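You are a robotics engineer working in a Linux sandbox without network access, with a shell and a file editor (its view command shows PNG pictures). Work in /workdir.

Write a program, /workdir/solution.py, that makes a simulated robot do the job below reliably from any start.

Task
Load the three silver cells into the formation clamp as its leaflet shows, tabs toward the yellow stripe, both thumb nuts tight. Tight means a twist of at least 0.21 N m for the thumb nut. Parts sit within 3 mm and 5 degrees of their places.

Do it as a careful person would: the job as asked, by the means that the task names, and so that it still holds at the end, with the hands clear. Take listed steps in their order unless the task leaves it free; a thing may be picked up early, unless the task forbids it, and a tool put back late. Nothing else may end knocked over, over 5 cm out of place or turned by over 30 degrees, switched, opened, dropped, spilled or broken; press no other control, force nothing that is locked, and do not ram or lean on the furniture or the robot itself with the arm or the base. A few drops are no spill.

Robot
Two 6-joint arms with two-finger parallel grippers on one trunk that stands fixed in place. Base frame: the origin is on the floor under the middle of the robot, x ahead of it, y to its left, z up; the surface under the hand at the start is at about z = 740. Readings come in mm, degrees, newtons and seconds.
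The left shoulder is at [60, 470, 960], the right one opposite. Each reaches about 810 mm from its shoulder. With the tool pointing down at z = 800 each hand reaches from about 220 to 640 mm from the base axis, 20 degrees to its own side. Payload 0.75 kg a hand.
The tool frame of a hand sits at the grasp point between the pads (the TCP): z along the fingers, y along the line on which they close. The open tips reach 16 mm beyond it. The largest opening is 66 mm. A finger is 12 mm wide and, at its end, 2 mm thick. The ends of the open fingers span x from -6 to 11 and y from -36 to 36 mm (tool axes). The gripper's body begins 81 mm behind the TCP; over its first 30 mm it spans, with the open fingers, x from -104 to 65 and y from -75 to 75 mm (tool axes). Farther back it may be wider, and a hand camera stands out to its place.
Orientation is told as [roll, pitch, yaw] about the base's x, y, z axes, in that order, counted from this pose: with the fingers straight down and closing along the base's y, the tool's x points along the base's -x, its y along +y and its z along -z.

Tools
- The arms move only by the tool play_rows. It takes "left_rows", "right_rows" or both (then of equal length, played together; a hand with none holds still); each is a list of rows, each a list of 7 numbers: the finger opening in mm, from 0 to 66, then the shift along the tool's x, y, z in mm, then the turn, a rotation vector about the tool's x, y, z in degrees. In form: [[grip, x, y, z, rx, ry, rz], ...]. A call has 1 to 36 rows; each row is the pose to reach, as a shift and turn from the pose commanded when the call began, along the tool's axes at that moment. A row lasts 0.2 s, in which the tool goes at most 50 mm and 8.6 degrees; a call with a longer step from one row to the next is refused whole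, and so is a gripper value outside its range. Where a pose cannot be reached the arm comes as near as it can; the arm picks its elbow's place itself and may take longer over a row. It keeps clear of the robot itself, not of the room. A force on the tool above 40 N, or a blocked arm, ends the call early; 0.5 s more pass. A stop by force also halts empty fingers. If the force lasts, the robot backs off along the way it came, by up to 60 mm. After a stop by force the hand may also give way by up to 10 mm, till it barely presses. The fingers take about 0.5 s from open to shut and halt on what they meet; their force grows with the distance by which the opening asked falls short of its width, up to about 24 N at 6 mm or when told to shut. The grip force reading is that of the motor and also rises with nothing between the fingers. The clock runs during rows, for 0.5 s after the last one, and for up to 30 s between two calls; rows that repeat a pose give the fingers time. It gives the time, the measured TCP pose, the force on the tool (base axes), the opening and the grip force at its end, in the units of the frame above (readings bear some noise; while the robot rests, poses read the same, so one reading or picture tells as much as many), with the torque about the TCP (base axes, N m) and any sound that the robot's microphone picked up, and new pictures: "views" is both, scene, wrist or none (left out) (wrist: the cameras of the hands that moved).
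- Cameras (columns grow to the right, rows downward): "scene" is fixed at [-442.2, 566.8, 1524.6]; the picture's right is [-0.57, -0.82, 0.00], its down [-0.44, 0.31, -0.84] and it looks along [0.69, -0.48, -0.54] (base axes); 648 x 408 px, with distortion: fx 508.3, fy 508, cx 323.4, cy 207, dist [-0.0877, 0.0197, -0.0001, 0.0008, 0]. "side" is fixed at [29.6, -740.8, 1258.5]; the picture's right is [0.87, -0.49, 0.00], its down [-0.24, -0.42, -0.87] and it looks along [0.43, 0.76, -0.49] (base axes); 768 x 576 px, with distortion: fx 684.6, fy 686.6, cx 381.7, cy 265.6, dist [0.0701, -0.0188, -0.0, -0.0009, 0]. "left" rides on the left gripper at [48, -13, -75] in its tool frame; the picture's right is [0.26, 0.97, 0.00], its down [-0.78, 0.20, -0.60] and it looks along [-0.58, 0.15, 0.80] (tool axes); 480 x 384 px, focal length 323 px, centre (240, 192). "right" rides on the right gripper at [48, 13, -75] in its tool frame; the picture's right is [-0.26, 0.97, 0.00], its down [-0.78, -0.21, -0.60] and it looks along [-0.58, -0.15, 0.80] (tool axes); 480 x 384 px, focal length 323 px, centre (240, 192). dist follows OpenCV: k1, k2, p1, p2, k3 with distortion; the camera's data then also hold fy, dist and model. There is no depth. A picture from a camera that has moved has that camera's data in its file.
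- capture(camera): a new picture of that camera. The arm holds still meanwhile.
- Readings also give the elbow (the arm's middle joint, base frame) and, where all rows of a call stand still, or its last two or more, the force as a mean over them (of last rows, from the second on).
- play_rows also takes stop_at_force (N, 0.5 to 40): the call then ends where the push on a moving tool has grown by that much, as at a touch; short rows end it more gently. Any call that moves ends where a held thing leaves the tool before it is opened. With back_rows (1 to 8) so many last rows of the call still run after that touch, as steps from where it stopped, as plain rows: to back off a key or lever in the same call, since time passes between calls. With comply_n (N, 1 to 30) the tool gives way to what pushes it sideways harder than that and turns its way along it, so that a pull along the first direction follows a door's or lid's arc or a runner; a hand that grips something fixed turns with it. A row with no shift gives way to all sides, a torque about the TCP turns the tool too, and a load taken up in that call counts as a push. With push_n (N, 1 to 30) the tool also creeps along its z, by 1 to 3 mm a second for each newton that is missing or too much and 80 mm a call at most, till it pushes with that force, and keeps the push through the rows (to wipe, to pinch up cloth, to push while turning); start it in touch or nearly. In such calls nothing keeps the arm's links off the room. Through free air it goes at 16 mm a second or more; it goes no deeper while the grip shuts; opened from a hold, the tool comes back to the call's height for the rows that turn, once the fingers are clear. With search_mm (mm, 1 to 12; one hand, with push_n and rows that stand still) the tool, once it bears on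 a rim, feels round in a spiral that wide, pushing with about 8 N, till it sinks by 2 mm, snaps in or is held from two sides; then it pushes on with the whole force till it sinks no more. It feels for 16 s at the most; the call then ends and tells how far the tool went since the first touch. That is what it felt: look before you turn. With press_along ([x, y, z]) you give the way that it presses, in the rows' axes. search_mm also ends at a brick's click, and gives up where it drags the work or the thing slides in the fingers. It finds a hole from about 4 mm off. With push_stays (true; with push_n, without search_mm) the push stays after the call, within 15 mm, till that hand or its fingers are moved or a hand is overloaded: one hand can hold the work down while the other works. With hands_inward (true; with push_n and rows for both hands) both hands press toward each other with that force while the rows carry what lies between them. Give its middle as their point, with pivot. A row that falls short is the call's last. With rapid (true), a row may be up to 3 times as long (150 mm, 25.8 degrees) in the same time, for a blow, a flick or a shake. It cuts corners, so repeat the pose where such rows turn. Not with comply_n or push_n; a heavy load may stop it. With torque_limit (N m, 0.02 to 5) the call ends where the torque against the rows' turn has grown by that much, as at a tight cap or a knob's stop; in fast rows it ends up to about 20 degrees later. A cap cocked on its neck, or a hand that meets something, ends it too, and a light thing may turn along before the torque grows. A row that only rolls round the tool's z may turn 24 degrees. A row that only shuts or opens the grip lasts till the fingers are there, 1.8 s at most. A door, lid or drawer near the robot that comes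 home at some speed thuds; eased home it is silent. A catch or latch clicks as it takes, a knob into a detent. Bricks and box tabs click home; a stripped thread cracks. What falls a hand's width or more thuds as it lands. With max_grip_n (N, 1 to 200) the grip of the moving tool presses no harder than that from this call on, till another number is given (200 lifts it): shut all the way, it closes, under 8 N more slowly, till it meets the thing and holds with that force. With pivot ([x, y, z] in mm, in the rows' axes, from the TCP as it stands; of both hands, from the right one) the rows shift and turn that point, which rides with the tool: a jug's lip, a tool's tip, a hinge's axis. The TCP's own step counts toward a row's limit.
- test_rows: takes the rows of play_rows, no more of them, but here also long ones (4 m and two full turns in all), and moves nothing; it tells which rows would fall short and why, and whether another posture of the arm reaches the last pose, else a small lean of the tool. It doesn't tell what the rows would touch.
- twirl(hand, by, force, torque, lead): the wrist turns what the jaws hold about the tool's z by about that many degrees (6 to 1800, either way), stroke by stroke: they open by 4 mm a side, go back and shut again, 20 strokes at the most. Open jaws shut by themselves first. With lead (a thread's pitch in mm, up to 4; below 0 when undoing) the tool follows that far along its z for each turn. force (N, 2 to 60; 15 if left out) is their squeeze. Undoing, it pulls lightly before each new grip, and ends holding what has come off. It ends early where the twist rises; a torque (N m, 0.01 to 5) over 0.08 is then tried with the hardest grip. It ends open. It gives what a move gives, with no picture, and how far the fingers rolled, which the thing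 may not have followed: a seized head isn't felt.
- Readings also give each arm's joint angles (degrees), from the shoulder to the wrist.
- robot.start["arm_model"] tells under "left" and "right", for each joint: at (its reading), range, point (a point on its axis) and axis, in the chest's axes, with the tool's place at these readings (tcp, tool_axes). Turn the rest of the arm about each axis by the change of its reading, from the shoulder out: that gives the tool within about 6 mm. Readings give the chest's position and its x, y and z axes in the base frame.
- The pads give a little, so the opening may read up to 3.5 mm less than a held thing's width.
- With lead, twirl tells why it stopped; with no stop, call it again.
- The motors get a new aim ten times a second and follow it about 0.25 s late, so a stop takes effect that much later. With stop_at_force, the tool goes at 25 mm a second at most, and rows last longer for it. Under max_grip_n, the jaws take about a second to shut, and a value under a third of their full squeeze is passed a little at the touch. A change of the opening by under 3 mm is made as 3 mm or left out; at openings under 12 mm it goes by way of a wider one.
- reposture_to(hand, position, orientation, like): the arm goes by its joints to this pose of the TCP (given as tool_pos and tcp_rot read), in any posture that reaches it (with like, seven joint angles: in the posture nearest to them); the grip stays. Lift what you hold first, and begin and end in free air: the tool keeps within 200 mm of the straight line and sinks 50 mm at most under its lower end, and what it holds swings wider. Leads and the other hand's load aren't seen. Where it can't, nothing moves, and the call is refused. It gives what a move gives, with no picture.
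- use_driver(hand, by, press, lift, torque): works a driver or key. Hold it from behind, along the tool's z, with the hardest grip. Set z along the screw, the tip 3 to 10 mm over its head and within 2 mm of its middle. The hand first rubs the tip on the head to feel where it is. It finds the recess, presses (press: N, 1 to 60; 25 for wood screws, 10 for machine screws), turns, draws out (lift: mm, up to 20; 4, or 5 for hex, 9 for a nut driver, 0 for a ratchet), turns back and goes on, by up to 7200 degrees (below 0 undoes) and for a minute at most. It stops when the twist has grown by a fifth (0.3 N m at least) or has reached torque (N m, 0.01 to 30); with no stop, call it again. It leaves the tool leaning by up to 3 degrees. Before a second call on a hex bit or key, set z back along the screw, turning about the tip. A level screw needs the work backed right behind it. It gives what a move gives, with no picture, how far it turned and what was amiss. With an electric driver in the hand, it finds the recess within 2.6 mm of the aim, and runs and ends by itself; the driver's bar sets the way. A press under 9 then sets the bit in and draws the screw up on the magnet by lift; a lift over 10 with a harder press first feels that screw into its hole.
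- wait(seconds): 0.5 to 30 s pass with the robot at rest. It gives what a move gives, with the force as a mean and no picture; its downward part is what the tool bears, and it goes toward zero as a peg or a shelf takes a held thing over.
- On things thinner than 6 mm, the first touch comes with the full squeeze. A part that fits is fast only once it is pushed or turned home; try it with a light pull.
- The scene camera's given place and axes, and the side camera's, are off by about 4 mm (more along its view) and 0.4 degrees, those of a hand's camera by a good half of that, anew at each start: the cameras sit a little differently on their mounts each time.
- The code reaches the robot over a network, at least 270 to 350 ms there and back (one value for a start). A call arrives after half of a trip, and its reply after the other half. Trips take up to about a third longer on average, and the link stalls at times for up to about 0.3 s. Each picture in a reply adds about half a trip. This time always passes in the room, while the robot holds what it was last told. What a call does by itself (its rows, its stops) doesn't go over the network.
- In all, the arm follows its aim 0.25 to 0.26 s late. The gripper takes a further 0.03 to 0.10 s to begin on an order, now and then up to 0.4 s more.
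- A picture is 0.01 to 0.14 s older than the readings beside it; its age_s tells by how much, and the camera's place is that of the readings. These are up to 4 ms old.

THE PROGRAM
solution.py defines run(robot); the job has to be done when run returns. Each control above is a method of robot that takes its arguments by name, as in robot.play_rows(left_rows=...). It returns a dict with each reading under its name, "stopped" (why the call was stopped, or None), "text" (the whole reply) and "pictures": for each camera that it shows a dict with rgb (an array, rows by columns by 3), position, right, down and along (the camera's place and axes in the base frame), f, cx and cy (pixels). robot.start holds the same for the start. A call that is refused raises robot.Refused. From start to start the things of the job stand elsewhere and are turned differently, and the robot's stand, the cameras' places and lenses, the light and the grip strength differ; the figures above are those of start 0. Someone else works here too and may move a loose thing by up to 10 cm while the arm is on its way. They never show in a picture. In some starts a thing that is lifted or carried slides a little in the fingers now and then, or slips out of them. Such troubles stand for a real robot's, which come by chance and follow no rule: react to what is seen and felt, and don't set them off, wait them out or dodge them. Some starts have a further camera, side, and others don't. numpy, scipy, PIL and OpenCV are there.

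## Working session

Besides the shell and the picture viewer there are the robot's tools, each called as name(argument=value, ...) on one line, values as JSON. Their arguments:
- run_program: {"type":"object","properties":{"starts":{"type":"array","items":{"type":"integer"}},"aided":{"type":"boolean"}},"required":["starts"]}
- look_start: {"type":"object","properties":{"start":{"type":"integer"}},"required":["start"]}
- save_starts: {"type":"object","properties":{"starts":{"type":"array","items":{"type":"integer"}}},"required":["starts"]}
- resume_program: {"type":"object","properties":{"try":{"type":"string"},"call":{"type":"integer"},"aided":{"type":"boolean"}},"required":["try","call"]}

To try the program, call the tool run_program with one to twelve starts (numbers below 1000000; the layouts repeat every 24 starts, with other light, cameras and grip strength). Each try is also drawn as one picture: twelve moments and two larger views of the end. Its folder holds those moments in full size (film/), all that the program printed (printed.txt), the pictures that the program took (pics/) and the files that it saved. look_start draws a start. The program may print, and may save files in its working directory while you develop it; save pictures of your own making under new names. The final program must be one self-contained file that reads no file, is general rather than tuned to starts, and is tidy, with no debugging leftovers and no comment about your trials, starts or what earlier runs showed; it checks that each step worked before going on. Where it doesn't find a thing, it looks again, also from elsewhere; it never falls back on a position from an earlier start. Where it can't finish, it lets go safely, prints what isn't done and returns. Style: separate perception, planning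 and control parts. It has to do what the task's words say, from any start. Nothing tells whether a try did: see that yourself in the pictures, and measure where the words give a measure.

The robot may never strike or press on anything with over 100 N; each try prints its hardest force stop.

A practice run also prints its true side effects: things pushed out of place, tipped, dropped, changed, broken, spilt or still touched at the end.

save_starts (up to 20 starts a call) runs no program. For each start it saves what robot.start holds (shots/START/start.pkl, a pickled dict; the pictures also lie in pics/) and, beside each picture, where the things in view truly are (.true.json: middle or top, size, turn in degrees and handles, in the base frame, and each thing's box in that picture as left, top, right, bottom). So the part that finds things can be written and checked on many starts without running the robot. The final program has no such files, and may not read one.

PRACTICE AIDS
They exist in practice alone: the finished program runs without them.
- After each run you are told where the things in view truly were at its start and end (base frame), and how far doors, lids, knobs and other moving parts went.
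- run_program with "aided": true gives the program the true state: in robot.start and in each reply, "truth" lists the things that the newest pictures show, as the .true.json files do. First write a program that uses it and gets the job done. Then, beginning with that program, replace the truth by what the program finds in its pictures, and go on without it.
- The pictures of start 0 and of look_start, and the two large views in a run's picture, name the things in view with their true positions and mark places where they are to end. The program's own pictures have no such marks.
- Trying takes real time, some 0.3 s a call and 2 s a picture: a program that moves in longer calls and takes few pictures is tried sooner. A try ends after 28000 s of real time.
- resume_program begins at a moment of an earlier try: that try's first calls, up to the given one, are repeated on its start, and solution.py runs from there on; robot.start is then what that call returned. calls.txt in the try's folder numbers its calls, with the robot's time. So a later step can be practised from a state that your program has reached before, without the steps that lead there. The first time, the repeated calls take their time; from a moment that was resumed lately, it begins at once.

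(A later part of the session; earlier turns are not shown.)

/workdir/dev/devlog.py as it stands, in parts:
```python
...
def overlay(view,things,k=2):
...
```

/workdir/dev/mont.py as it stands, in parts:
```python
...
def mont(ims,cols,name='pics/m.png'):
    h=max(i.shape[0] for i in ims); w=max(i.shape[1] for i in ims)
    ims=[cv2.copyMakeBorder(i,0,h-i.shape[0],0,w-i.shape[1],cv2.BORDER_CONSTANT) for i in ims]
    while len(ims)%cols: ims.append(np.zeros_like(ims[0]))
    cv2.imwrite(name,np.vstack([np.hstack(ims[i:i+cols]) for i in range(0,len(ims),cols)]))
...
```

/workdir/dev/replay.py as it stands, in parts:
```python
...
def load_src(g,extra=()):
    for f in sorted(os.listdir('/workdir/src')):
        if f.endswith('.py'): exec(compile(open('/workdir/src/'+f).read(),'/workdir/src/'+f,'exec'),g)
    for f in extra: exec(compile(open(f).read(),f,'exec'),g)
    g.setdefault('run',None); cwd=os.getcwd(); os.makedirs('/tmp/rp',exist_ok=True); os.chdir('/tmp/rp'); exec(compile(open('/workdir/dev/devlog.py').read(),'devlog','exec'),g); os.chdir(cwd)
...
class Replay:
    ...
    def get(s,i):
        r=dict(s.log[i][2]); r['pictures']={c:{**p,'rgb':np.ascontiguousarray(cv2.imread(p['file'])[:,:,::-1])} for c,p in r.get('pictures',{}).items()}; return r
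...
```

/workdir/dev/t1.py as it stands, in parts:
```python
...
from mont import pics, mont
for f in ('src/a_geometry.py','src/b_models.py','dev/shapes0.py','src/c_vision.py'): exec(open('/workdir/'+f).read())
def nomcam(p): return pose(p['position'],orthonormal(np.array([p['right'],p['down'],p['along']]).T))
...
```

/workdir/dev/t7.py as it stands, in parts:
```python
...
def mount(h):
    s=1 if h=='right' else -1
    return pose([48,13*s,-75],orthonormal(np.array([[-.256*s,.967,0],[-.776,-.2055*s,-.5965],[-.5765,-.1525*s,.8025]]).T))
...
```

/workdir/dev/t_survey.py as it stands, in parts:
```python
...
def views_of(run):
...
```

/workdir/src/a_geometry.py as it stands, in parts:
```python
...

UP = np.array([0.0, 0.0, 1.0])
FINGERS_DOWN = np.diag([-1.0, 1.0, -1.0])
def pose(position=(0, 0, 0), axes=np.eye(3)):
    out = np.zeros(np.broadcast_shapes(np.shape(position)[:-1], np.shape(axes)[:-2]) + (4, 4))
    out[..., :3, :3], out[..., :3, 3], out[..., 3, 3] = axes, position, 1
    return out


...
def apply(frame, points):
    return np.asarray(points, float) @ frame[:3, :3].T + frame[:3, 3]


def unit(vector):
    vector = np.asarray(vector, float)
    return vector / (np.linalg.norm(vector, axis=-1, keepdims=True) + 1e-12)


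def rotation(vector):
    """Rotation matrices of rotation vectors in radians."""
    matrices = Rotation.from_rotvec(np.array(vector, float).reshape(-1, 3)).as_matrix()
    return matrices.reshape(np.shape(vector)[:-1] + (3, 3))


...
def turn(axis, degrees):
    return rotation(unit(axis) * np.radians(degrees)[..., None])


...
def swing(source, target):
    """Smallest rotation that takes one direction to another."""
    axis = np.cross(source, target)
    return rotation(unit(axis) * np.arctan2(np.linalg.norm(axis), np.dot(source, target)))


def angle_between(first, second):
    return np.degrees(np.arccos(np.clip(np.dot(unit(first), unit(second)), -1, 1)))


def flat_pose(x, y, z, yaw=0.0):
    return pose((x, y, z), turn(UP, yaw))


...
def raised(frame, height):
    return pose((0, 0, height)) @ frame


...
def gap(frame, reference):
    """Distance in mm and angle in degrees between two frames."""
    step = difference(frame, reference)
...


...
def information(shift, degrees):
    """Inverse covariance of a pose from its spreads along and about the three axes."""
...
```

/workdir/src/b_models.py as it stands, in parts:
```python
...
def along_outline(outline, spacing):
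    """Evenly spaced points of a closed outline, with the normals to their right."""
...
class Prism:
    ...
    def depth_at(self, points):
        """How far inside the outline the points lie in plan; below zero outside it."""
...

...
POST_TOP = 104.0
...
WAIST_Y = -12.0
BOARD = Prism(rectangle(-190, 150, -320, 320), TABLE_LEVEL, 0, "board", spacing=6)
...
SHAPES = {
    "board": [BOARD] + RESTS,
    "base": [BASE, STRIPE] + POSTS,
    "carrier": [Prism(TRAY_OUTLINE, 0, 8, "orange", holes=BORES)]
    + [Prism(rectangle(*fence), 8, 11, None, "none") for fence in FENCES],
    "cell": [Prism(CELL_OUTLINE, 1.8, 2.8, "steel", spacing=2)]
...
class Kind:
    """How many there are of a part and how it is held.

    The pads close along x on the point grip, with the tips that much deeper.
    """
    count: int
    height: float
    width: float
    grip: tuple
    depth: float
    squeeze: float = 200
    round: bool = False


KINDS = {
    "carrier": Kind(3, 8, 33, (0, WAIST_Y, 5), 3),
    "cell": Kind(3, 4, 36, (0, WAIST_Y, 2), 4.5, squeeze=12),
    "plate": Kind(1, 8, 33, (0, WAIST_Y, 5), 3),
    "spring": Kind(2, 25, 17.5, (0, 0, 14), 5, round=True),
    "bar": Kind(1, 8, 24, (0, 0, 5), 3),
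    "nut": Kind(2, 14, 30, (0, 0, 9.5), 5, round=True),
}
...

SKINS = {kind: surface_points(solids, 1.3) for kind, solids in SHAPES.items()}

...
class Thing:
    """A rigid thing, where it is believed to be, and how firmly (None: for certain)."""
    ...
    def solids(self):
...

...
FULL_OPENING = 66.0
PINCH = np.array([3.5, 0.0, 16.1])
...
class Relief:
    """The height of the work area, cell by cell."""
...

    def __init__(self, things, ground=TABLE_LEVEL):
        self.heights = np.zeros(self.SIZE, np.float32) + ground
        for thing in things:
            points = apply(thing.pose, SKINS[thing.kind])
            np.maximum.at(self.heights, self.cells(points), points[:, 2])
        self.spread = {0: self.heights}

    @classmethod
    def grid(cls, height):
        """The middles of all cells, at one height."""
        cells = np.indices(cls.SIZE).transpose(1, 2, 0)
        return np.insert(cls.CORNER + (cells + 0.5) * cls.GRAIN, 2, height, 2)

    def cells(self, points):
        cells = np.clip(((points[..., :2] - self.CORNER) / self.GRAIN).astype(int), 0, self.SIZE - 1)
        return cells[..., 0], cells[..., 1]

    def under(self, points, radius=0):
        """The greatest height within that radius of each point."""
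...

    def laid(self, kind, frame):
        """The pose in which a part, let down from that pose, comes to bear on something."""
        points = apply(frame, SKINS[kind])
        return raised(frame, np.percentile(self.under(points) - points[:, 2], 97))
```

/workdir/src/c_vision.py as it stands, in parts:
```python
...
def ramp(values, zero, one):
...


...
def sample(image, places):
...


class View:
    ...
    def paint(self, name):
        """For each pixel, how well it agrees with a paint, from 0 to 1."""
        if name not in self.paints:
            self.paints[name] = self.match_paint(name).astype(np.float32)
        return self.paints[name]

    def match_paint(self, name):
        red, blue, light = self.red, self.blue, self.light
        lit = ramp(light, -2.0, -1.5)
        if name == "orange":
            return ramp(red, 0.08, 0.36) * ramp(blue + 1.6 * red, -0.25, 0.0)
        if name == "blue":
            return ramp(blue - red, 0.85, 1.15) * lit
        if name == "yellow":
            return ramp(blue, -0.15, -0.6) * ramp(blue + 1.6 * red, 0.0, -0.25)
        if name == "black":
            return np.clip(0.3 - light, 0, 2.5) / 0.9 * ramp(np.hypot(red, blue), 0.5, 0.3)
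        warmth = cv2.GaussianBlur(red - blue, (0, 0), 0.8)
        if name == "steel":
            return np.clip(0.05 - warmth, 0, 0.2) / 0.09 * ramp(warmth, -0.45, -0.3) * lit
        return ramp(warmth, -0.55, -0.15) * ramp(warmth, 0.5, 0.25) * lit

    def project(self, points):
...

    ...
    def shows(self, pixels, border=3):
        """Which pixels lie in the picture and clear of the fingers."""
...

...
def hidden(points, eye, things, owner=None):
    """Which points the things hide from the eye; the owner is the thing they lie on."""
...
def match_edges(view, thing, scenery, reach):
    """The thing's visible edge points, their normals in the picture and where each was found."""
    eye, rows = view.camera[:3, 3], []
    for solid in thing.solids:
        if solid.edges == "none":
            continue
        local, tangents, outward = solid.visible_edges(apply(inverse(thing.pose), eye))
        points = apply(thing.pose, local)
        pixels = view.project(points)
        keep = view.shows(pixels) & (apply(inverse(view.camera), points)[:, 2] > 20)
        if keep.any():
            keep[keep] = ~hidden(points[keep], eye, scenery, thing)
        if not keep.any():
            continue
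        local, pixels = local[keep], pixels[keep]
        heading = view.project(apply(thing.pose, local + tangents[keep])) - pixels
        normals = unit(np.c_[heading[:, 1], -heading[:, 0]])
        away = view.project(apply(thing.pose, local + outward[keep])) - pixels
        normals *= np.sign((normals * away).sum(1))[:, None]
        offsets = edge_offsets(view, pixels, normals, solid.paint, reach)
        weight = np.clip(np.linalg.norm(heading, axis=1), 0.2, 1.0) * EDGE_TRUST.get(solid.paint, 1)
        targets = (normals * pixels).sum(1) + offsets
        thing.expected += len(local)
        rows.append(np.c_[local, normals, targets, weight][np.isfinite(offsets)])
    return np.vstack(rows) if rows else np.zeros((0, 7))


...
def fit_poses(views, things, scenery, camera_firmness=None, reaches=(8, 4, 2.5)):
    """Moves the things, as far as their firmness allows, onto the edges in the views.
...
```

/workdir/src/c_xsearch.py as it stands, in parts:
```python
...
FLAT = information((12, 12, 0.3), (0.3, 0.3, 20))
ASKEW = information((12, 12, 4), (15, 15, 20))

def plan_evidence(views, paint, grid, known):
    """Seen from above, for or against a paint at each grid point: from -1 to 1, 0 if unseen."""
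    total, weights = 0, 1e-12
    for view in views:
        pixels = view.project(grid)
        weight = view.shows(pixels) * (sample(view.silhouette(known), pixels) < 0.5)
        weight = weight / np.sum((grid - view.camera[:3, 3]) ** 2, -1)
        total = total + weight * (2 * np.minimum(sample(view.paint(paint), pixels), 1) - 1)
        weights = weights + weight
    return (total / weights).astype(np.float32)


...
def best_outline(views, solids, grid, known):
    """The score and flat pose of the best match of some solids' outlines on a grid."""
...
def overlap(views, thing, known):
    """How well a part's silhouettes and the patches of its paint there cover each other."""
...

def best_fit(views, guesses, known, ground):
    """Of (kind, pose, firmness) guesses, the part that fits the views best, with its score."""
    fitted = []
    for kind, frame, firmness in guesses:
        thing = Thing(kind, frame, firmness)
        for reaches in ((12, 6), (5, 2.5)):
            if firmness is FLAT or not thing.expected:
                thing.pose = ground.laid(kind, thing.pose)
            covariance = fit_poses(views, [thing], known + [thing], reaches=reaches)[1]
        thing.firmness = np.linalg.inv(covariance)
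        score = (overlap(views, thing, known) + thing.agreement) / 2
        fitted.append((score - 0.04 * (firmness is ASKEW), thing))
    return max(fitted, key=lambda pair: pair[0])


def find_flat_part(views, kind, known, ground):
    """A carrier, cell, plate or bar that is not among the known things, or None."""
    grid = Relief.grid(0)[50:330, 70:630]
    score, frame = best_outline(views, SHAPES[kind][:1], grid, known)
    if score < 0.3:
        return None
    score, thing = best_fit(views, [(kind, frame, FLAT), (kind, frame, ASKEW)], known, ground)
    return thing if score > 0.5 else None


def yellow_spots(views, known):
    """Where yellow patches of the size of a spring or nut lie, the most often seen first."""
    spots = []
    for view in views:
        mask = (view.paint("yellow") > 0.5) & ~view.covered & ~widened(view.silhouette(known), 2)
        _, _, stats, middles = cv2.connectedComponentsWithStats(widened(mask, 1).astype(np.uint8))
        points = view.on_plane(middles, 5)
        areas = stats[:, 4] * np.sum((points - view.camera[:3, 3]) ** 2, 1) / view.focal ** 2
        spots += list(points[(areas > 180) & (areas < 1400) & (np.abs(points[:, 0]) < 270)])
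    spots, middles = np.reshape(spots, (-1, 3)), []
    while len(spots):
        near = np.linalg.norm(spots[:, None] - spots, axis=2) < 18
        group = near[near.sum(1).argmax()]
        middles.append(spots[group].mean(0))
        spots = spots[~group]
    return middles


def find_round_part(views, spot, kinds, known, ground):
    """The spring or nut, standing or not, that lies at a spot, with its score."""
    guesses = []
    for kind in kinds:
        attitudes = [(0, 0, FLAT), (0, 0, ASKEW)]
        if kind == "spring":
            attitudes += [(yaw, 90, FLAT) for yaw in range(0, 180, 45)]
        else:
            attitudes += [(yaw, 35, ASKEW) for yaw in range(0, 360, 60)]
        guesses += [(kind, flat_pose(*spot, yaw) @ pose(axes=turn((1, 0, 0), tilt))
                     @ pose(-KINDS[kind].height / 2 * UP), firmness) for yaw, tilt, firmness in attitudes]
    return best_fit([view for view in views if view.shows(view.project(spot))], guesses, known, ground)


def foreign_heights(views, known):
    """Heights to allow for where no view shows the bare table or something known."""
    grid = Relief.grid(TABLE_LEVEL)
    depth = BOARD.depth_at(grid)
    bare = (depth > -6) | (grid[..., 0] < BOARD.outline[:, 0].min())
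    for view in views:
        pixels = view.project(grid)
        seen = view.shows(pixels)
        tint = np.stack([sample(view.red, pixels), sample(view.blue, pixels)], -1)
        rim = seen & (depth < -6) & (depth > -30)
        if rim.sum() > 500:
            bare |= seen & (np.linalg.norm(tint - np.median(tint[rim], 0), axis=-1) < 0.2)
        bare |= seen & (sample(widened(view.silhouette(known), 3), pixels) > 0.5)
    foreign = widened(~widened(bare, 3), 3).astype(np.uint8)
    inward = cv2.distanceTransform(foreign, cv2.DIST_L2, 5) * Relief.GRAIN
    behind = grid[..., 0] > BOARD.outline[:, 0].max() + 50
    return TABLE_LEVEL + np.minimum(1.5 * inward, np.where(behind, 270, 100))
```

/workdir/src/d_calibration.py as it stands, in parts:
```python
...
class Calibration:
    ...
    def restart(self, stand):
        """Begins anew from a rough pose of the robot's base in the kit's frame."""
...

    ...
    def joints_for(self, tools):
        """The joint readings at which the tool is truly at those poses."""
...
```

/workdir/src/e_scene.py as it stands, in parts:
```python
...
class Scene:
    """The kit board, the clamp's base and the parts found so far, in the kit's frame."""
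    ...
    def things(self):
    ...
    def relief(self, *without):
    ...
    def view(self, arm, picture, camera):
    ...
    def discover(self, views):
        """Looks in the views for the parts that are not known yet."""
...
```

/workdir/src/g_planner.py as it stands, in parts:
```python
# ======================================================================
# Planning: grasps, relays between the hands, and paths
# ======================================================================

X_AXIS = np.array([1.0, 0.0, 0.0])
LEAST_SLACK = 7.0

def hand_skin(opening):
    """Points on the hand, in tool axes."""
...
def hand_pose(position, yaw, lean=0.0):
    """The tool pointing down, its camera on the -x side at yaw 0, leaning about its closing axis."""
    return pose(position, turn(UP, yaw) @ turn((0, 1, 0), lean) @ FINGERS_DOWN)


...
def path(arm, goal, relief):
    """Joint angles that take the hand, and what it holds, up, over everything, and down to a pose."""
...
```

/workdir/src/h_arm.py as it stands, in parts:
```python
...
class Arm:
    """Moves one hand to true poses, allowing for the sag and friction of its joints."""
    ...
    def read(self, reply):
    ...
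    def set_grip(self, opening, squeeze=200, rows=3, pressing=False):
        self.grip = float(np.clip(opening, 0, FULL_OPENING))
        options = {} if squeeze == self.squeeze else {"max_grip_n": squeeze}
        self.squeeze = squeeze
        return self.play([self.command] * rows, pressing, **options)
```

View /workdir/pics/m.png

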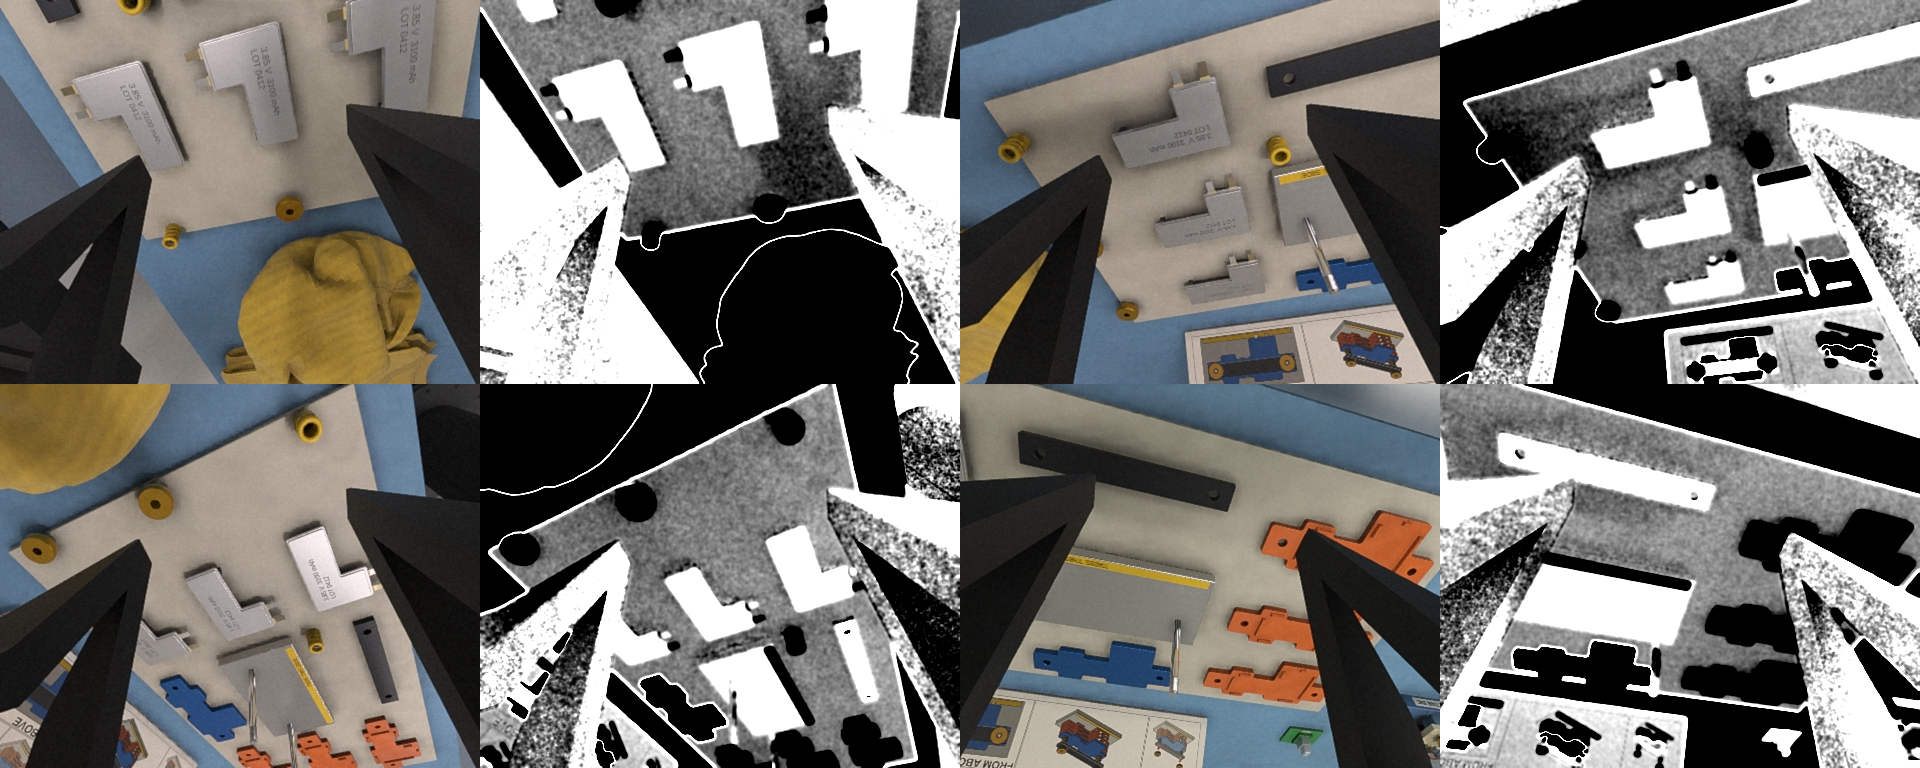

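```bash
cd /workdir && python3 - <<'E'
import re
def sub(f,a,b,c=1):
    s=open(f).read(); assert s.count(a)>=1,(f,a); open(f,'w').write(s.replace(a,b))
f='src/c_vision.py'
sub(f,'"""For each pixel, how well it agrees with a paint, from 0 to 1."""','"""For each pixel, how well it agrees with a paint: 0 or less for no, 1 or more for yes."""')
sub(f,"/ 0.9 * ramp(np.hypot(red, blue), 0.5, 0.3)","/ 0.9 * ramp(np.hypot(red, blue), 0.5, 0.3) - 0.7")
sub(f,"* ramp(warmth, -0.45, -0.3) * lit","* ramp(warmth, -0.45, -0.3) * lit - 0.85")
f='src/c_xsearch.py'
sub(f,"np.minimum(sample(view.paint(paint), pixels), 1)","np.clip(sample(view.paint(paint), pixels), 0, 1)")
sub(f,"grid = Relief.grid(0)[50:330, 70:630]","grid = Relief.grid(0)[50:290, 110:590]")
sub(f,"(np.abs(points[:, 0]) < 270)])","(BOARD.depth_at(points) > -110)\n                             & (points[:, 0] < 205)])")
E
cat > dev/edit.py <<'E'
def sub(f,a,b):
    f=f if '/' in f else '/workdir/src/'+f
    s=open(f).read(); assert s.count(a)==1,(f,s.count(a),a); open(f,'w').write(s.replace(a,b))
def between(f,a,b,new):
    """replace from the start of a up to (not including) b (None: end of file)"""
    f=f if '/' in f else '/workdir/src/'+f
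    s=open(f).read(); assert s.count(a)==1,(f,s.count(a),a); i=s.index(a); j=len(s) if b is None else s.index(b,i+1); open(f,'w').write(s[:i]+new+s[j:])
E
(python3 dev/t_survey.py runs/013_start{11,0,3} & python3 dev/t_survey.py runs/013_start{9,22,19}; wait)
```

```text
11 11s cell e[-0.9 -0.6 -1.9] y-0.0 t0.3(0) | nut e[-0.9 -0.8  0.1] y0.0 t13.0(0)
0 9s nut e[ 1.3 -1.3 -2.1] y0.0 t5.3(40)
3 10s cell e[-0.9 -0.3 -1.9] y0.0 t0.2(0) | cell e[-0.  -0.5 -1.8] y0.0 t0.5(0) | bar e[-1.8 -0.3  1.8] y0.3 t-30.5(31) | nut e[-0.3 -0.4  0.4] y0.0 t6.1(0)
9 10s cell e[-0.8 -0.2 -2.1] y0.1 t0.2(0) | cell e[ 0.3 -0.2 -2.1] y-0.1 t0.6(0) | cell e[ 1.4 -0.2 -1.9] y0.2 t0.9(0) | nut e[ 1.2 -0.2 -0.4] y0.0 t4.9(0)
22 11s cell e[-1.  -0.6 -1.9] y-0.1 t0.4(0) | cell e[-0.1 -0.9 -1.9] y-0.2 t0.6(0) | carrier e[2.3 1.1 0.4] y-2.7 t1.0(0) | carrier e[ 2.   1.4 -0.8] y0.5 t0.6(0) | carrier e[ 2.5  1.3 -0.9] y-1.5 t0.9(0) | MISS nut[ 158. -250.    3.]
19 11s bar e[-2.4 -0.3  0.9] y-0.5 t-15.3(17)
```

```bash
cd /workdir && python3 - <<'E'
import sys; sys.path.insert(0,'dev')
from edit import *
# settling
between('b_models.py','    def laid(self',None,'''    def laid(self, kind, frame):
        """The pose in which a part, let down from that pose without turning, bears on something."""
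        points = apply(frame, SKINS[kind])
        return raised(frame, np.percentile(self.under(points) - points[:, 2], 97))

    def settled(self, kind, frame):
        """The pose in which a part, let down from that pose and free to tip, lies lowest."""
        middle = apply(frame, KINDS[kind].middle)
        tips = rotation(np.radians(np.mgrid[-48:49:4, -48:49:4, 0:1].reshape(3, -1).T))
        points = (apply(frame, thinned(SKINS[kind], 1500)) - middle) @ tips.transpose(0, 2, 1)
        heights = (self.under(points + middle) - points[..., 2]).max(1)
        best = heights.argmin()
        return pose((*middle[:2], heights[best]), tips[best]) @ pose(-middle) @ frame


''')
sub('b_models.py','''    round: bool = False

''','''    round: bool = False

    @property
    def middle(self):
        return self.height / 2 * UP

''')
sub('b_models.py','''SKINS = {kind''','''def thinned(points, count):
    return points[::max(1, len(points) // count)]


SKINS = {kind''')
sub('b_models.py','''    @classmethod
    def grid''','''    @classmethod
    def grid''')
between('c_xsearch.py','def best_fit','def yellow_spots','''def best_fit(views, guesses, known, relief):
    """Of (kind, level pose) guesses, the part that fits the views best, with its score."""
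    fitted = []
    for kind, frame in guesses:
        thing = Thing(kind, relief.laid(kind, frame), ROUGH)
        fit_poses(views, [thing], known + [thing], reaches=(12, 6))
        middle = apply(thing.pose, KINDS[kind].middle)
        level = pose(middle, swing(thing.pose[:3, 2], unit(thing.pose[:3, 2] * np.abs(frame[:3, 2]).round(3)))
                     @ thing.pose[:3, :3]) @ pose(-KINDS[kind].middle)
        options = [(relief.laid(kind, level), FLAT)]
        tipped = relief.settled(kind, level)
        if gap(tipped, level)[1] > 3:
            options.append((tipped, ASKEW))
        for start, firmness in options:
            thing = Thing(kind, start, firmness)
            thing.firmness = np.linalg.inv(fit_poses(views, [thing], known + [thing], reaches=(6, 4, 2.5))[1])
            fitted.append(((overlap(views, thing, known) + thing.agreement) / 2, thing))
    return max(fitted, key=lambda pair: pair[0])


def find_flat_part(views, kind, known, relief):
    """A carrier, cell, plate or bar that is not among the known things, or None."""
    grid = Relief.grid(0)[50:290, 110:590]
    score, frame = best_outline(views, SHAPES[kind][:1], grid, known)
    if score < 0.3:
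        return None
    score, thing = best_fit(views, [(kind, frame)], known, relief)
    return thing if score > 0.5 else None


''')
between('c_xsearch.py','def find_round_part','def foreign_heights','''def find_round_part(views, spot, kinds, known, relief):
    """The spring or nut, standing or not, that lies at a spot, with its score."""
    attitudes = {"spring": [(0, 0)] + [(yaw, 90) for yaw in range(0, 180, 45)], "nut": [(0, 0), (0, 180)]}
    guesses = [(kind, flat_pose(*spot, yaw) @ pose(axes=turn(X_AXIS, tilt)) @ pose(-KINDS[kind].middle))
               for kind in kinds for yaw, tilt in attitudes[kind]]
    return best_fit([view for view in views if view.shows(view.project(spot))], guesses, known, relief)


''')
sub('c_xsearch.py','''ASKEW = information((12, 12, 4), (15, 15, 20))''','''ROUGH = information((12, 12, 4), (0.3, 0.3, 20))
ASKEW = information((12, 12, 1.5), (6, 6, 20))''')
between('c_xsearch.py','        middle = apply(thing.pose, KINDS[kind].middle)','        options =','''        level = thing.pose
''')
sub('g_planner.py','X_AXIS = np.array([1.0, 0.0, 0.0])\n','')
sub('a_geometry.py','UP = np.array([0.0, 0.0, 1.0])','X_AXIS, Y_AXIS, UP = np.eye(3)')
sub('c_vision.py','''        if not keep.any():
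            continue
        local, pixels''','''        alike = [other for other in scenery if other is not thing and other.solids[0].paint == solid.paint]
        if keep.any() and solid.paint in ("orange", "yellow"):
            keep[keep] = ~hidden(eye + 4 * (points[keep] - eye), eye, alike)
        if not keep.any():
            continue
        local, pixels''')
E
(python3 dev/t_survey.py runs/013_start{11,0,3} & python3 dev/t_survey.py runs/013_start{9,22,19}; wait)
```

```text
11 10s cell e[-0.9 -0.6 -1.9] y-0.0 t0.3(0)
0 9s nut e[ 2.7 -1.5 -4.7] y0.0 t-3.9(40)
3 9s cell e[-0.9 -0.3 -1.9] y0.0 t0.2(0) | cell e[-0.  -0.5 -1.8] y0.0 t0.6(0) | bar e[-1.2  0.3 -0.5] y0.4 t-8.1(31)
9 9s cell e[-0.8 -0.2 -2.1] y0.1 t0.2(0) | cell e[ 0.3 -0.2 -2.1] y-0.1 t0.6(0) | cell e[ 1.4 -0.2 -1.9] y0.1 t0.9(0) | spring e[-1.  -0.7 -1.3] y0.0 t-5.0(90)
22 10s cell e[-1.  -0.6 -1.9] y-0.1 t0.4(0) | cell e[-0.1 -0.9 -1.9] y-0.2 t0.5(0) | carrier e[2.  1.  0.5] y-2.4 t1.1(0) | carrier e[ 1.8  1.5 -0.8] y0.6 t0.5(0) | carrier e[ 2.3  1.3 -0.9] y-1.5 t0.7(0) | MISS nut[ 158. -250.    3.]
19 10s bar e[-2.   0.3 -0.2] y-0.2 t-2.3(17) | spring e[ 3.3 -0.8 -2.1] y0.0 t-6.7(90)
```

```bash
cd /workdir && cat > dev/t_view.py <<'E'
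from t_survey import *
w,views=views_of(sys.argv[1]); w.scene.discover(views)
print(np.round(yellow_spots(views,[t for t in w.scene.things if t.kind not in('nut','spring')])))
mont([overlay(views[i],w.scene.things,1.5) for i in map(int,sys.argv[2:])],3)
E
python3 dev/t_view.py runs/013_start22 0 1 2 3 4 5
```

```text
[[  74. -316.    5.]
 [ 131. -302.    5.]
 [-188. -255.    5.]
 [ 157. -253.    5.]]
```

View /workdir/pics/m.png

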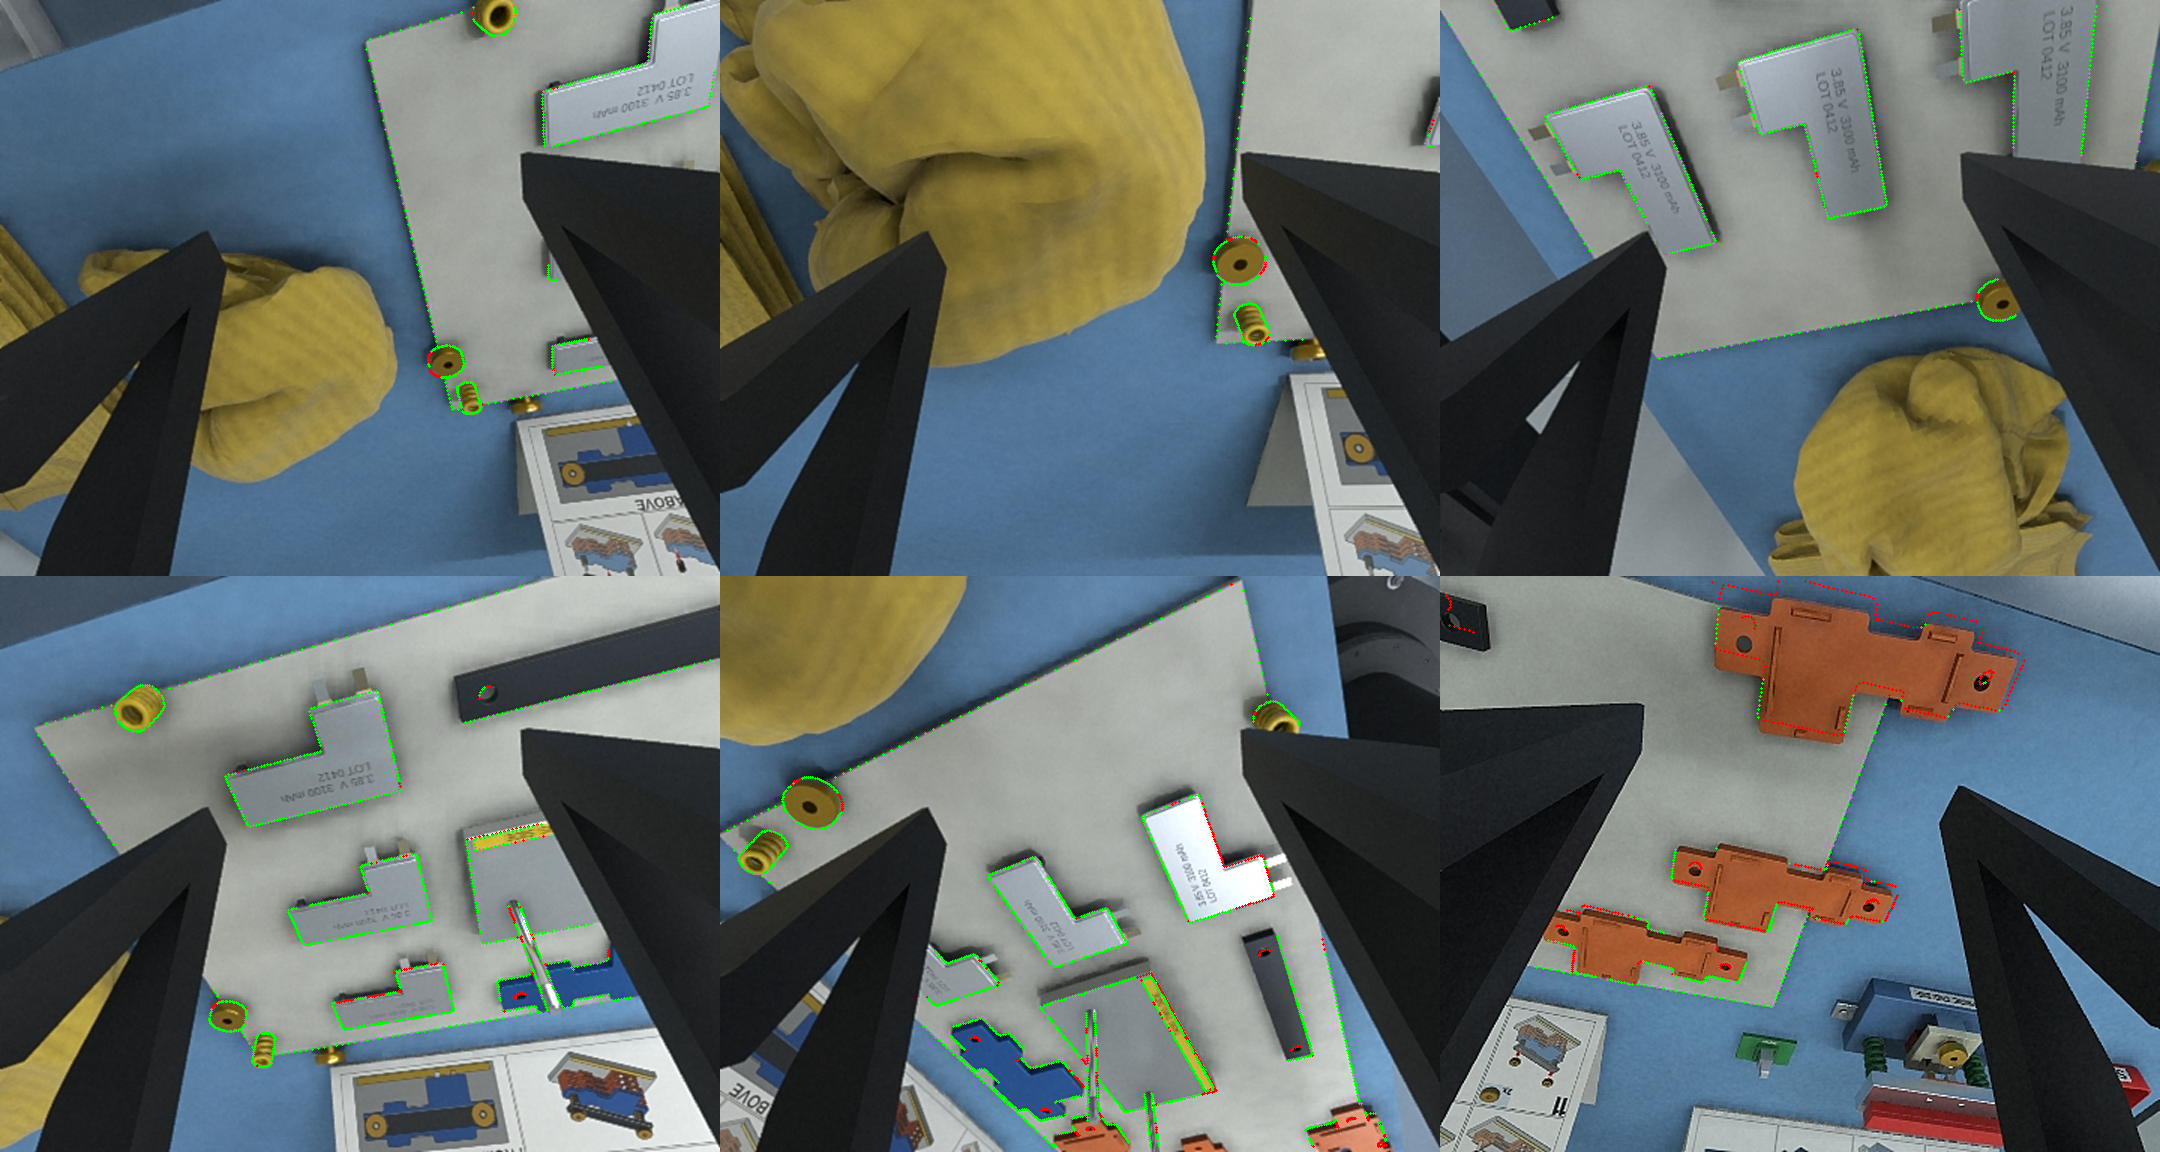

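```bash
cd /workdir && python3 - <<'E'
import sys; sys.path.insert(0,'dev')
from edit import *
sub('b_models.py','''    "carrier": Kind(3, 8, 33, (0, WAIST_Y, 5), 3),
    "cell": Kind(3, 4, 36, (0, WAIST_Y, 2), 4.5, squeeze=12),
    "plate": Kind(1, 8, 33, (0, WAIST_Y, 5), 3),
    "spring": Kind(2, 25, 17.5, (0, 0, 14), 5, round=True),
    "bar": Kind(1, 8, 24, (0, 0, 5), 3),
''','''    "carrier": Kind(3, 8, 33, (0, WAIST_Y, 4.5), 3.5),
    "cell": Kind(3, 4, 36, (0, WAIST_Y, 2), 3.5, squeeze=12),
    "plate": Kind(1, 8, 33, (0, WAIST_Y, 4.5), 3.5),
    "spring": Kind(2, 25, 17.5, (0, 0, 14), 5, round=True),
    "bar": Kind(1, 8, 24, (0, 0, 4.5), 3.5),
''')
sub('g_planner.py','turn((0, 1, 0), lean)','turn(Y_AXIS, lean)')
sub('g_planner.py','''# Planning: grasps, relays between the hands, and paths''','''# Planning: paths and viewpoints''')
open('src/g_planner.py','a').write('''def strain(arm, tools, rise, care=1.0):
    """How awkward poses are for an arm that also has to rise from them; infinite where it can't."""
    cost, (low, high) = 0, arm.kinematics.limits.T
    for height in (0, rise):
        joints = arm.calibration.joints_for(raised(tools, height))
        slack, room = arm.kinematics.slack(joints), np.minimum(joints - low, high - joints).min(-1)
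        possible = (slack > LEAST_SLACK) & (room > 10) & (joints[..., 4] > 15)
        cost = np.maximum(cost, np.where(possible, (np.maximum(40 - slack, 0) / 16) ** 2, np.inf))
    lean = np.degrees(np.arccos(np.clip(-tools[..., 2, 2], -1, 1)))
    gaze = np.degrees(np.arccos(np.clip(-tools[..., 2, :3] @ arm.calibration.mount[:3, 2], -1, 1)))
    return np.where(lean < 56, care * (cost + (lean / 22) ** 2 + (np.maximum(gaze - 38, 0) / 14) ** 2), np.inf)


def crowding(tools, opening, relief):
    """How close the hand comes to things in each of some poses; infinite where it meets one."""
    skin = hand_skin(opening)
    points = skin @ tools[:, :3, :3].transpose(0, 2, 1) + tools[:, None, :3, 3]
    lowest = points[..., 2] - np.clip(0.25 * (PINCH[2] - skin[:, 2]) - 3.5, -3.5, 7)
    meets, grazes = ((lowest < relief.under(points, radius)).any(1) for radius in (2, 6))
    return np.where(meets, np.inf, 1.5 * grazes)


def viewpoints(arms, point, relief, distance=170):
    """(arm, pose) pairs that show a point, the easiest first and each from another side."""
    found = []
    for arm in arms:
        for yaw in range(0, 360, 45):
            tools = np.array([hand_pose(point, yaw, lean) for lean in range(-10, 41, 10)])
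            tools = tools @ pose(-apply(arm.calibration.mount, (0, -0.15 * distance, distance)))
            costs = strain(arm, tools, 30) + crowding(raised(tools, -20), FULL_OPENING, relief)
            found.append((costs.min(), arm, tools[costs.argmin()]))
    return [(arm, tool) for cost, arm, tool in sorted(found, key=lambda row: row[0]) if cost < np.inf]


# ======================================================================
# Planning: grasps, and relays where one grasp won't do
# ======================================================================

FINGER_GAP = 7.0
RELAY_COST = 5.0


@dataclass
class Move:
    """One hand takes a part, which it sees in the pose source, to its place or to a relay."""
    cost: float
    arm: object
    part: Thing
    source: np.ndarray
    grasp: np.ndarray
    destination: np.ndarray
    final: bool


def grasps(kind):
    """The tool's poses, in a part's frame, that pinch it."""
    spec = KINDS[kind]
    leans = range(-104, 105, 8) if kind == "spring" else range(-48, 49, 4)
    return np.array([hand_pose(spec.grip, yaw, lean) @ pose(spec.depth * UP - PINCH)
                     for yaw in ((90,) if spec.round else (90, -90)) for lean in leans])


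def symmetries(kind):
    """The turns that leave a part looking the same."""
    yaws = np.arange(0, 360, 15 if KINDS[kind].round else 180 if kind == "bar" else 360)
    spins = pose(axes=turn(UP, yaws))
    if kind == "spring":
        return np.concatenate([spins, spins @ pose(KINDS[kind].height * UP, turn(X_AXIS, 180))])
    return spins


def free_spots(kind, relief):
    """Poses in which a part can lie on the kit board, clear of everything else."""
    spacing, yaws = (30, [0]) if KINDS[kind].round else (16, range(0, 360, 20))
    places = np.mgrid[-170:140:spacing, -300:301:spacing, 0:1].reshape(3, -1).T
    outline = SHAPES[kind][0].outline
    footprint = np.vstack([np.insert(along_outline(outline * size, 9)[0], 2, 0, 1) for size in (1, 0.5)])
    spots = []
    for yaw in yaws:
        points = places[:, None] + footprint @ turn(UP, yaw).T
        free = relief.under(points, 12).max(1) < 0.5
        borne = (BOARD.depth_at(points) > 3).mean(1) > (0.99 if KINDS[kind].round else 0.8)
        spots.append(pose(places[free & borne], turn(UP, yaw)))
    return np.concatenate(spots)


class Router:
    """Finds the cheapest series of grasps that takes a part to its place.

    Costs are tabled by station (where the part lies, its place, then the free spots), by the
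    part's symmetries, and by hold (an arm with a grasp).
    """

    def __init__(self, arms, scene, part, goal):
        self.arms, self.part, self.kind = arms, part, part.kind
        self.here, self.elsewhere = scene.relief(), scene.relief(part)
        self.grasps = grasps(part.kind)
        stations = np.concatenate([[part.pose, goal], free_spots(part.kind, self.elsewhere)])
        self.poses = stations[:, None] @ symmetries(part.kind)
        self.costs = np.zeros((*self.poses.shape[:2], len(arms) * len(self.grasps)))
        self.checked = set()
        self.check(0, 45)
        self.check(1, POST_TOP + 15 - goal[2, 3], care=2)

    def rate(self, stations, rise=45, care=1.0):
        tools = self.poses[stations][..., None, :, :] @ self.grasps
        upright = tools[..., 2, 2] < -0.5
        costs = np.full((len(self.arms), *upright.shape), np.inf)
        for row, arm in zip(costs, self.arms):
            row[upright] = strain(arm, tools[upright], rise, care)
        self.costs[stations] = np.concatenate(costs, -1)

    def check(self, station, rise=45, care=1.0):
        """Rates a station, this time with the room that the hand has there."""
        self.rate(station, rise, care)
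        turns, holds = np.nonzero(self.costs[station] < np.inf)
        tools = self.poses[station, turns] @ self.grasps[holds % len(self.grasps)]
        opening = KINDS[self.kind].width + 2 * FINGER_GAP
        self.costs[station, turns, holds] += crowding(tools, opening, self.elsewhere if station else self.here)
        self.checked.add(station)

    def route(self, relays):
        """The cost, and the (hold, station) legs, of the best way with at most so many relays."""
        costs = self.costs.min(1)
        layers = [(costs[1], np.ones(costs.shape[1], int), None)]
        for _ in range(relays):
            onward = costs + layers[-1][0]
            via = costs + onward.min(1, keepdims=True) + RELAY_COST
            via[0], via[1] = np.inf, costs[1]
            layers.append((via.min(0), via.argmin(0), onward.argmin(1)))
        totals = costs[0] + layers[-1][0]
        hold, legs = totals.argmin(), []
        for _, stations, next_holds in reversed(layers):
            legs.append((hold, stations[hold]))
            if stations[hold] == 1:
                break
            hold = next_holds[stations[hold]]
        return totals.min(), legs

    def first_move(self):
        """The first move of the best way, or None where there is no way."""
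        cost, legs = self.route(0)
        if cost > RELAY_COST:
            self.rate(slice(2, None))
            while True:
                cost, legs = self.route(3)
                unchecked = {station for _, station in legs} - self.checked
                if not unchecked or cost == np.inf:
                    break
                for station in unchecked:
                    self.check(station)
        if cost == np.inf:
            return None
        hold, station = legs[0]
        source, destination = (self.poses[n, self.costs[n, :, hold].argmin()] for n in (0, station))
        arm, grasp = divmod(hold, len(self.grasps))
        return Move(cost, self.arms[arm], self.part, source, self.grasps[grasp], destination, station == 1)


''')
sub('g_planner.py','from_quat','from_quat') if False else None
E
cat > dev/t_plan.py <<'E'
import sys; sys.path.insert(0,'/workdir/dev'); sys.path.insert(0,'/workdir')
from replay import *; from dump import things, N
load_src(globals())
def truth_scene(s):
    T=things(s); b=[t for t in T if t['name']=='clamp base'][0]['centre']; o=np.array([b[0]+14,b[1],748.]); sc=Scene()
    mid={'carrier':(-11.5,0,5.5),'cell':(-19,0,2),'plate':(-12,0,4),'bar':(0,0,4),'spring':(0,0,12.5),'nut':(0,0,7)}
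    g=Relief.grid(0); r=np.hypot(g[...,0]-10,g[...,1]+470); sc.ground=np.maximum(sc.ground,np.where(r<85,np.minimum(1.5*(85-r),100)-8,-8)); sc.ground[g[...,0]>205]=np.minimum(1.5*(g[...,0]-205),270)[g[...,0]>205]
    for t in T:
        k={'car':'carrier','spr':'spring'}.get(N.get(t['name']),N.get(t['name']))
        if k not in mid: continue
        c=np.array(t['centre'])-o; R=turn(UP,t['yaw']+90)
        if k=='spring' and t['tilt']>80: R=turn(X_AXIS,90)
        P=pose(c,R)@pose(-np.array(mid[k]))
        if 0<t['tilt']<80: P=Relief([],sc.ground).settled(k,P)
        sc.parts.append(Thing(k,P))
    class R: pass
    r=R(); r.start=pickle.load(open(f'/workdir/shots/{s}/start.pkl','rb')); arms=[Arm(r,'right'),Arm(r,'left')]
    for a in arms: a.calibration.restart(pose(-o))
    return sc,arms
STEPS=[('carrier',0,14),('cell',0,22),('carrier',0,26),('cell',0,34),('carrier',0,38),('cell',0,46),('plate',0,50),('spring',70,58),('spring',-70,58),('bar',0,83),('nut',70,91),('nut',-70,91)]
if __name__=='__main__':
  for s in map(int,sys.argv[1:]):
    sc,arms=truth_scene(s); out=[]; t=time.time()
    for k,y,z in STEPS:
        txt=k[:2]+':'
        for n in range(5):
            ms=[m for m in (Router(arms,sc,p,flat_pose(0,y,z)).first_move() for p in sc.parts if p.kind==k and not p.placed) if m]
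            if not ms: txt+='NONE!!'; break
            m=min(ms,key=lambda m:m.cost); f=lambda P:'%d'%angle_between((P@m.grasp)[:3,2],-UP)
            txt+=('[%.0f]'%m.cost if n==0 else '+')+m.arm.side[0].upper()+f(m.source)+('>'+f(m.destination) if f(m.source)!=f(m.destination) else ''); m.part.pose=m.destination
            if m.final: m.part.placed=True; break
        out.append(txt)
    print(s,'%.0fs'%(time.time()-t),' '.join(out),flush=True)
E
export OMP_NUM_THREADS=1 OPENBLAS_NUM_THREADS=1; (python3 dev/t_plan.py $(seq 0 2 23) > /tmp/a & python3 dev/t_plan.py $(seq 1 2 23) >/tmp/b; wait; sort -n /tmp/a /tmp/b)
```

```text
0 6s ca:[17]L0+R24+R12 ce:[4]R12 ca:[16]L0+R24+R16 ce:[3]R16 ca:[12]L20+R24 ce:[3]R16 pl:NONE!! sp:[6]R32 sp:[26]R44>48+R8 ba:[4]R20 nu:[6]R28 nu:[5]R18>24
1 4s ca:[7]L0+R8 ce:[2]R8 ca:[9]L20+R8 ce:[2]R8 ca:NONE!! ce:NONE!! pl:NONE!! sp:[4]R24 sp:[0]R0 ba:[3]R12 nu:[3]R20 nu:[0]R0
2 3s ca:[6]L0+R0 ce:[2]R0 ca:[7]L4+R0 ce:[2]R0 ca:NONE!! ce:[2]R0 pl:NONE!! sp:[1]R8 sp:[0]R0 ba:[2]R0 nu:[1]R8 nu:[0]R0
3 5s ca:[10]L0+R12 ce:[4]R12 ca:[8]L0+R16 ce:[3]R16 ca:[10]L20+R16 ce:[3]R16 pl:NONE!! sp:[6]R32 sp:[0]R8 ba:[5]R30>20 nu:[6]R28 nu:[0]R4
4 4s ca:[7]L0+R4 ce:[2]R4 ca:[6]L8+R4 ce:[2]R4 ca:[7]L0+R4 ce:[2]R4 pl:NONE!! sp:[3]R16 sp:[2]R8 ba:[2]R8 nu:[2]R20 nu:[2]R4
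5 4s ca:[10]L0+R12 ce:[4]R12 ca:[8]L0+R16 ce:[3]R16 ca:[10]L20+R16 ce:[3]R16 pl:NONE!! sp:[6]R32 sp:[0]R8 ba:[4]R20 nu:[6]R28 nu:[9]R12>40
6 3s ca:[7]L0+R0 ce:[2]R0 ca:[7]L0+R0 ce:[2]R0 ca:NONE!! ce:[2]R0 pl:[5]R24 sp:[1]R8 sp:[2]R0 ba:[2]R0 nu:[1]R12 nu:[0]R0
7 4s ca:[7]L0+R8 ce:[2]R4 ca:[7]L0+R8 ce:[2]R4 ca:[8]L16+R8 ce:[2]R4 pl:NONE!! sp:[3]R16 sp:[0]R0 ba:[2]R8 nu:[2]R20 nu:[0]R0
8 5s ca:[17]L0+R24+R12 ce:[4]R12 ca:[16]L0+R24+R16 ce:[3]R16 ca:NONE!! ce:[3]R16 pl:NONE!! sp:[2]L16 sp:NONE!! ba:[4]R20 nu:[6]R28 nu:NONE!!
9 4s ca:[7]L0+R8 ce:[2]R8 ca:[9]L20+R8 ce:[2]R8 ca:NONE!! ce:NONE!! pl:NONE!! sp:[4]R24 sp:[26]R44>48+R0 ba:[3]R12 nu:[3]R20 nu:[3]R16
10 4s ca:[10]L0+R12 ce:[4]R12 ca:[8]L0+R16 ce:[3]R16 ca:[10]L20+R16 ce:[3]R16 pl:NONE!! sp:[6]R32 sp:[0]R8 ba:[4]R20 nu:[6]R28 nu:[4]R36>4
11 3s ca:NONE!! ce:[4]R12 ca:NONE!! ce:[3]R16 ca:[10]L0+R24 ce:[3]R16 pl:NONE!! sp:[6]R32 sp:[0]R8 ba:[4]R20 nu:[6]R28 nu:[0]R4
12 4s ca:[7]L0+R0 ce:[2]R0 ca:[7]L0+R0 ce:[2]R0 ca:[9]L24+R0 ce:[2]R0 pl:NONE!! sp:[1]R8 sp:[0]R0 ba:[2]R0 nu:[1]R12 nu:[2]R0
13 3s ca:[6]L24 ce:[2]R4 ca:[6]L24 ce:[2]R4 ca:[6]L24 ce:[2]R4 pl:[11]L32+R4 sp:[4]R24 sp:[0]R0 ba:[2]R8 nu:[3]R20 nu:[5]R8>28
14 3s ca:[6]L24 ce:[2]R4 ca:[6]L24 ce:[2]R4 ca:[6]L24 ce:[2]R4 pl:NONE!! sp:[4]R24 sp:[0]R0 ba:[2]R8 nu:[3]R20 nu:[6]R40>8
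15 3s ca:[6]L0+R0 ce:[2]R0 ca:[7]L4+R0 ce:[2]R0 ca:NONE!! ce:[2]R0 pl:NONE!! sp:[1]R8 sp:[4]R24 ba:[2]R0 nu:[1]R8 nu:[0]R0
16 4s ca:[7]L0+R8 ce:[2]R8 ca:[9]L20+R8 ce:[2]R8 ca:NONE!! ce:NONE!! pl:NONE!! sp:[4]R24 sp:[0]R0 ba:[3]R12 nu:[4]R20 nu:[5]R18>24
17 5s ca:[10]L0+R12 ce:[4]R12 ca:[8]L0+R16 ce:[3]R16 ca:[10]L20+R16 ce:[3]R16 pl:NONE!! sp:[6]R32 sp:[0]R8 ba:[4]R20 nu:[5]R8>32 nu:[23]R13>48+R4
18 4s ca:[10]L0+R12 ce:[4]R12 ca:[8]L0+R16 ce:[3]R16 ca:NONE!! ce:[3]R16 pl:NONE!! sp:[6]R32 sp:[0]R8 ba:[5]R26>20 nu:[6]R28 nu:NONE!!
19 7s ca:[6]L24 ce:[13]R24+L24 ca:[6]L24 ce:[8]R24 ca:[6]L24 ce:[7]R28 pl:NONE!! sp:[0]L8 sp:NONE!! ba:[5]L23>20 nu:[3]L16 nu:[2]R12
20 3s ca:[6]L0+R0 ce:[2]R0 ca:[7]L4+R0 ce:[2]R0 ca:NONE!! ce:[2]R0 pl:NONE!! sp:[1]R8 sp:[0]R0 ba:[2]R0 nu:[1]R8 nu:[0]R8
21 3s ca:NONE!! ce:[4]R12 ca:NONE!! ce:[3]R16 ca:[10]L0+R24 ce:[3]R16 pl:NONE!! sp:[3]L16 sp:[0]R8 ba:[4]R20 nu:[6]R28 nu:[0]R4
22 4s ca:[6]L0+R0 ce:[2]R0 ca:[6]L0+R0 ce:[2]R0 ca:NONE!! ce:[2]R0 pl:NONE!! sp:[1]R8 sp:[0]R0 ba:[2]R0 nu:[1]R8 nu:NONE!!
23 4s ca:[6]L0+R0 ce:[2]R0 ca:[6]L0+R0 ce:[2]R0 ca:NONE!! ce:[2]R0 pl:NONE!! sp:[1]R8 sp:[0]R0 ba:[2]R0 nu:[1]R8 nu:[0]R0
```

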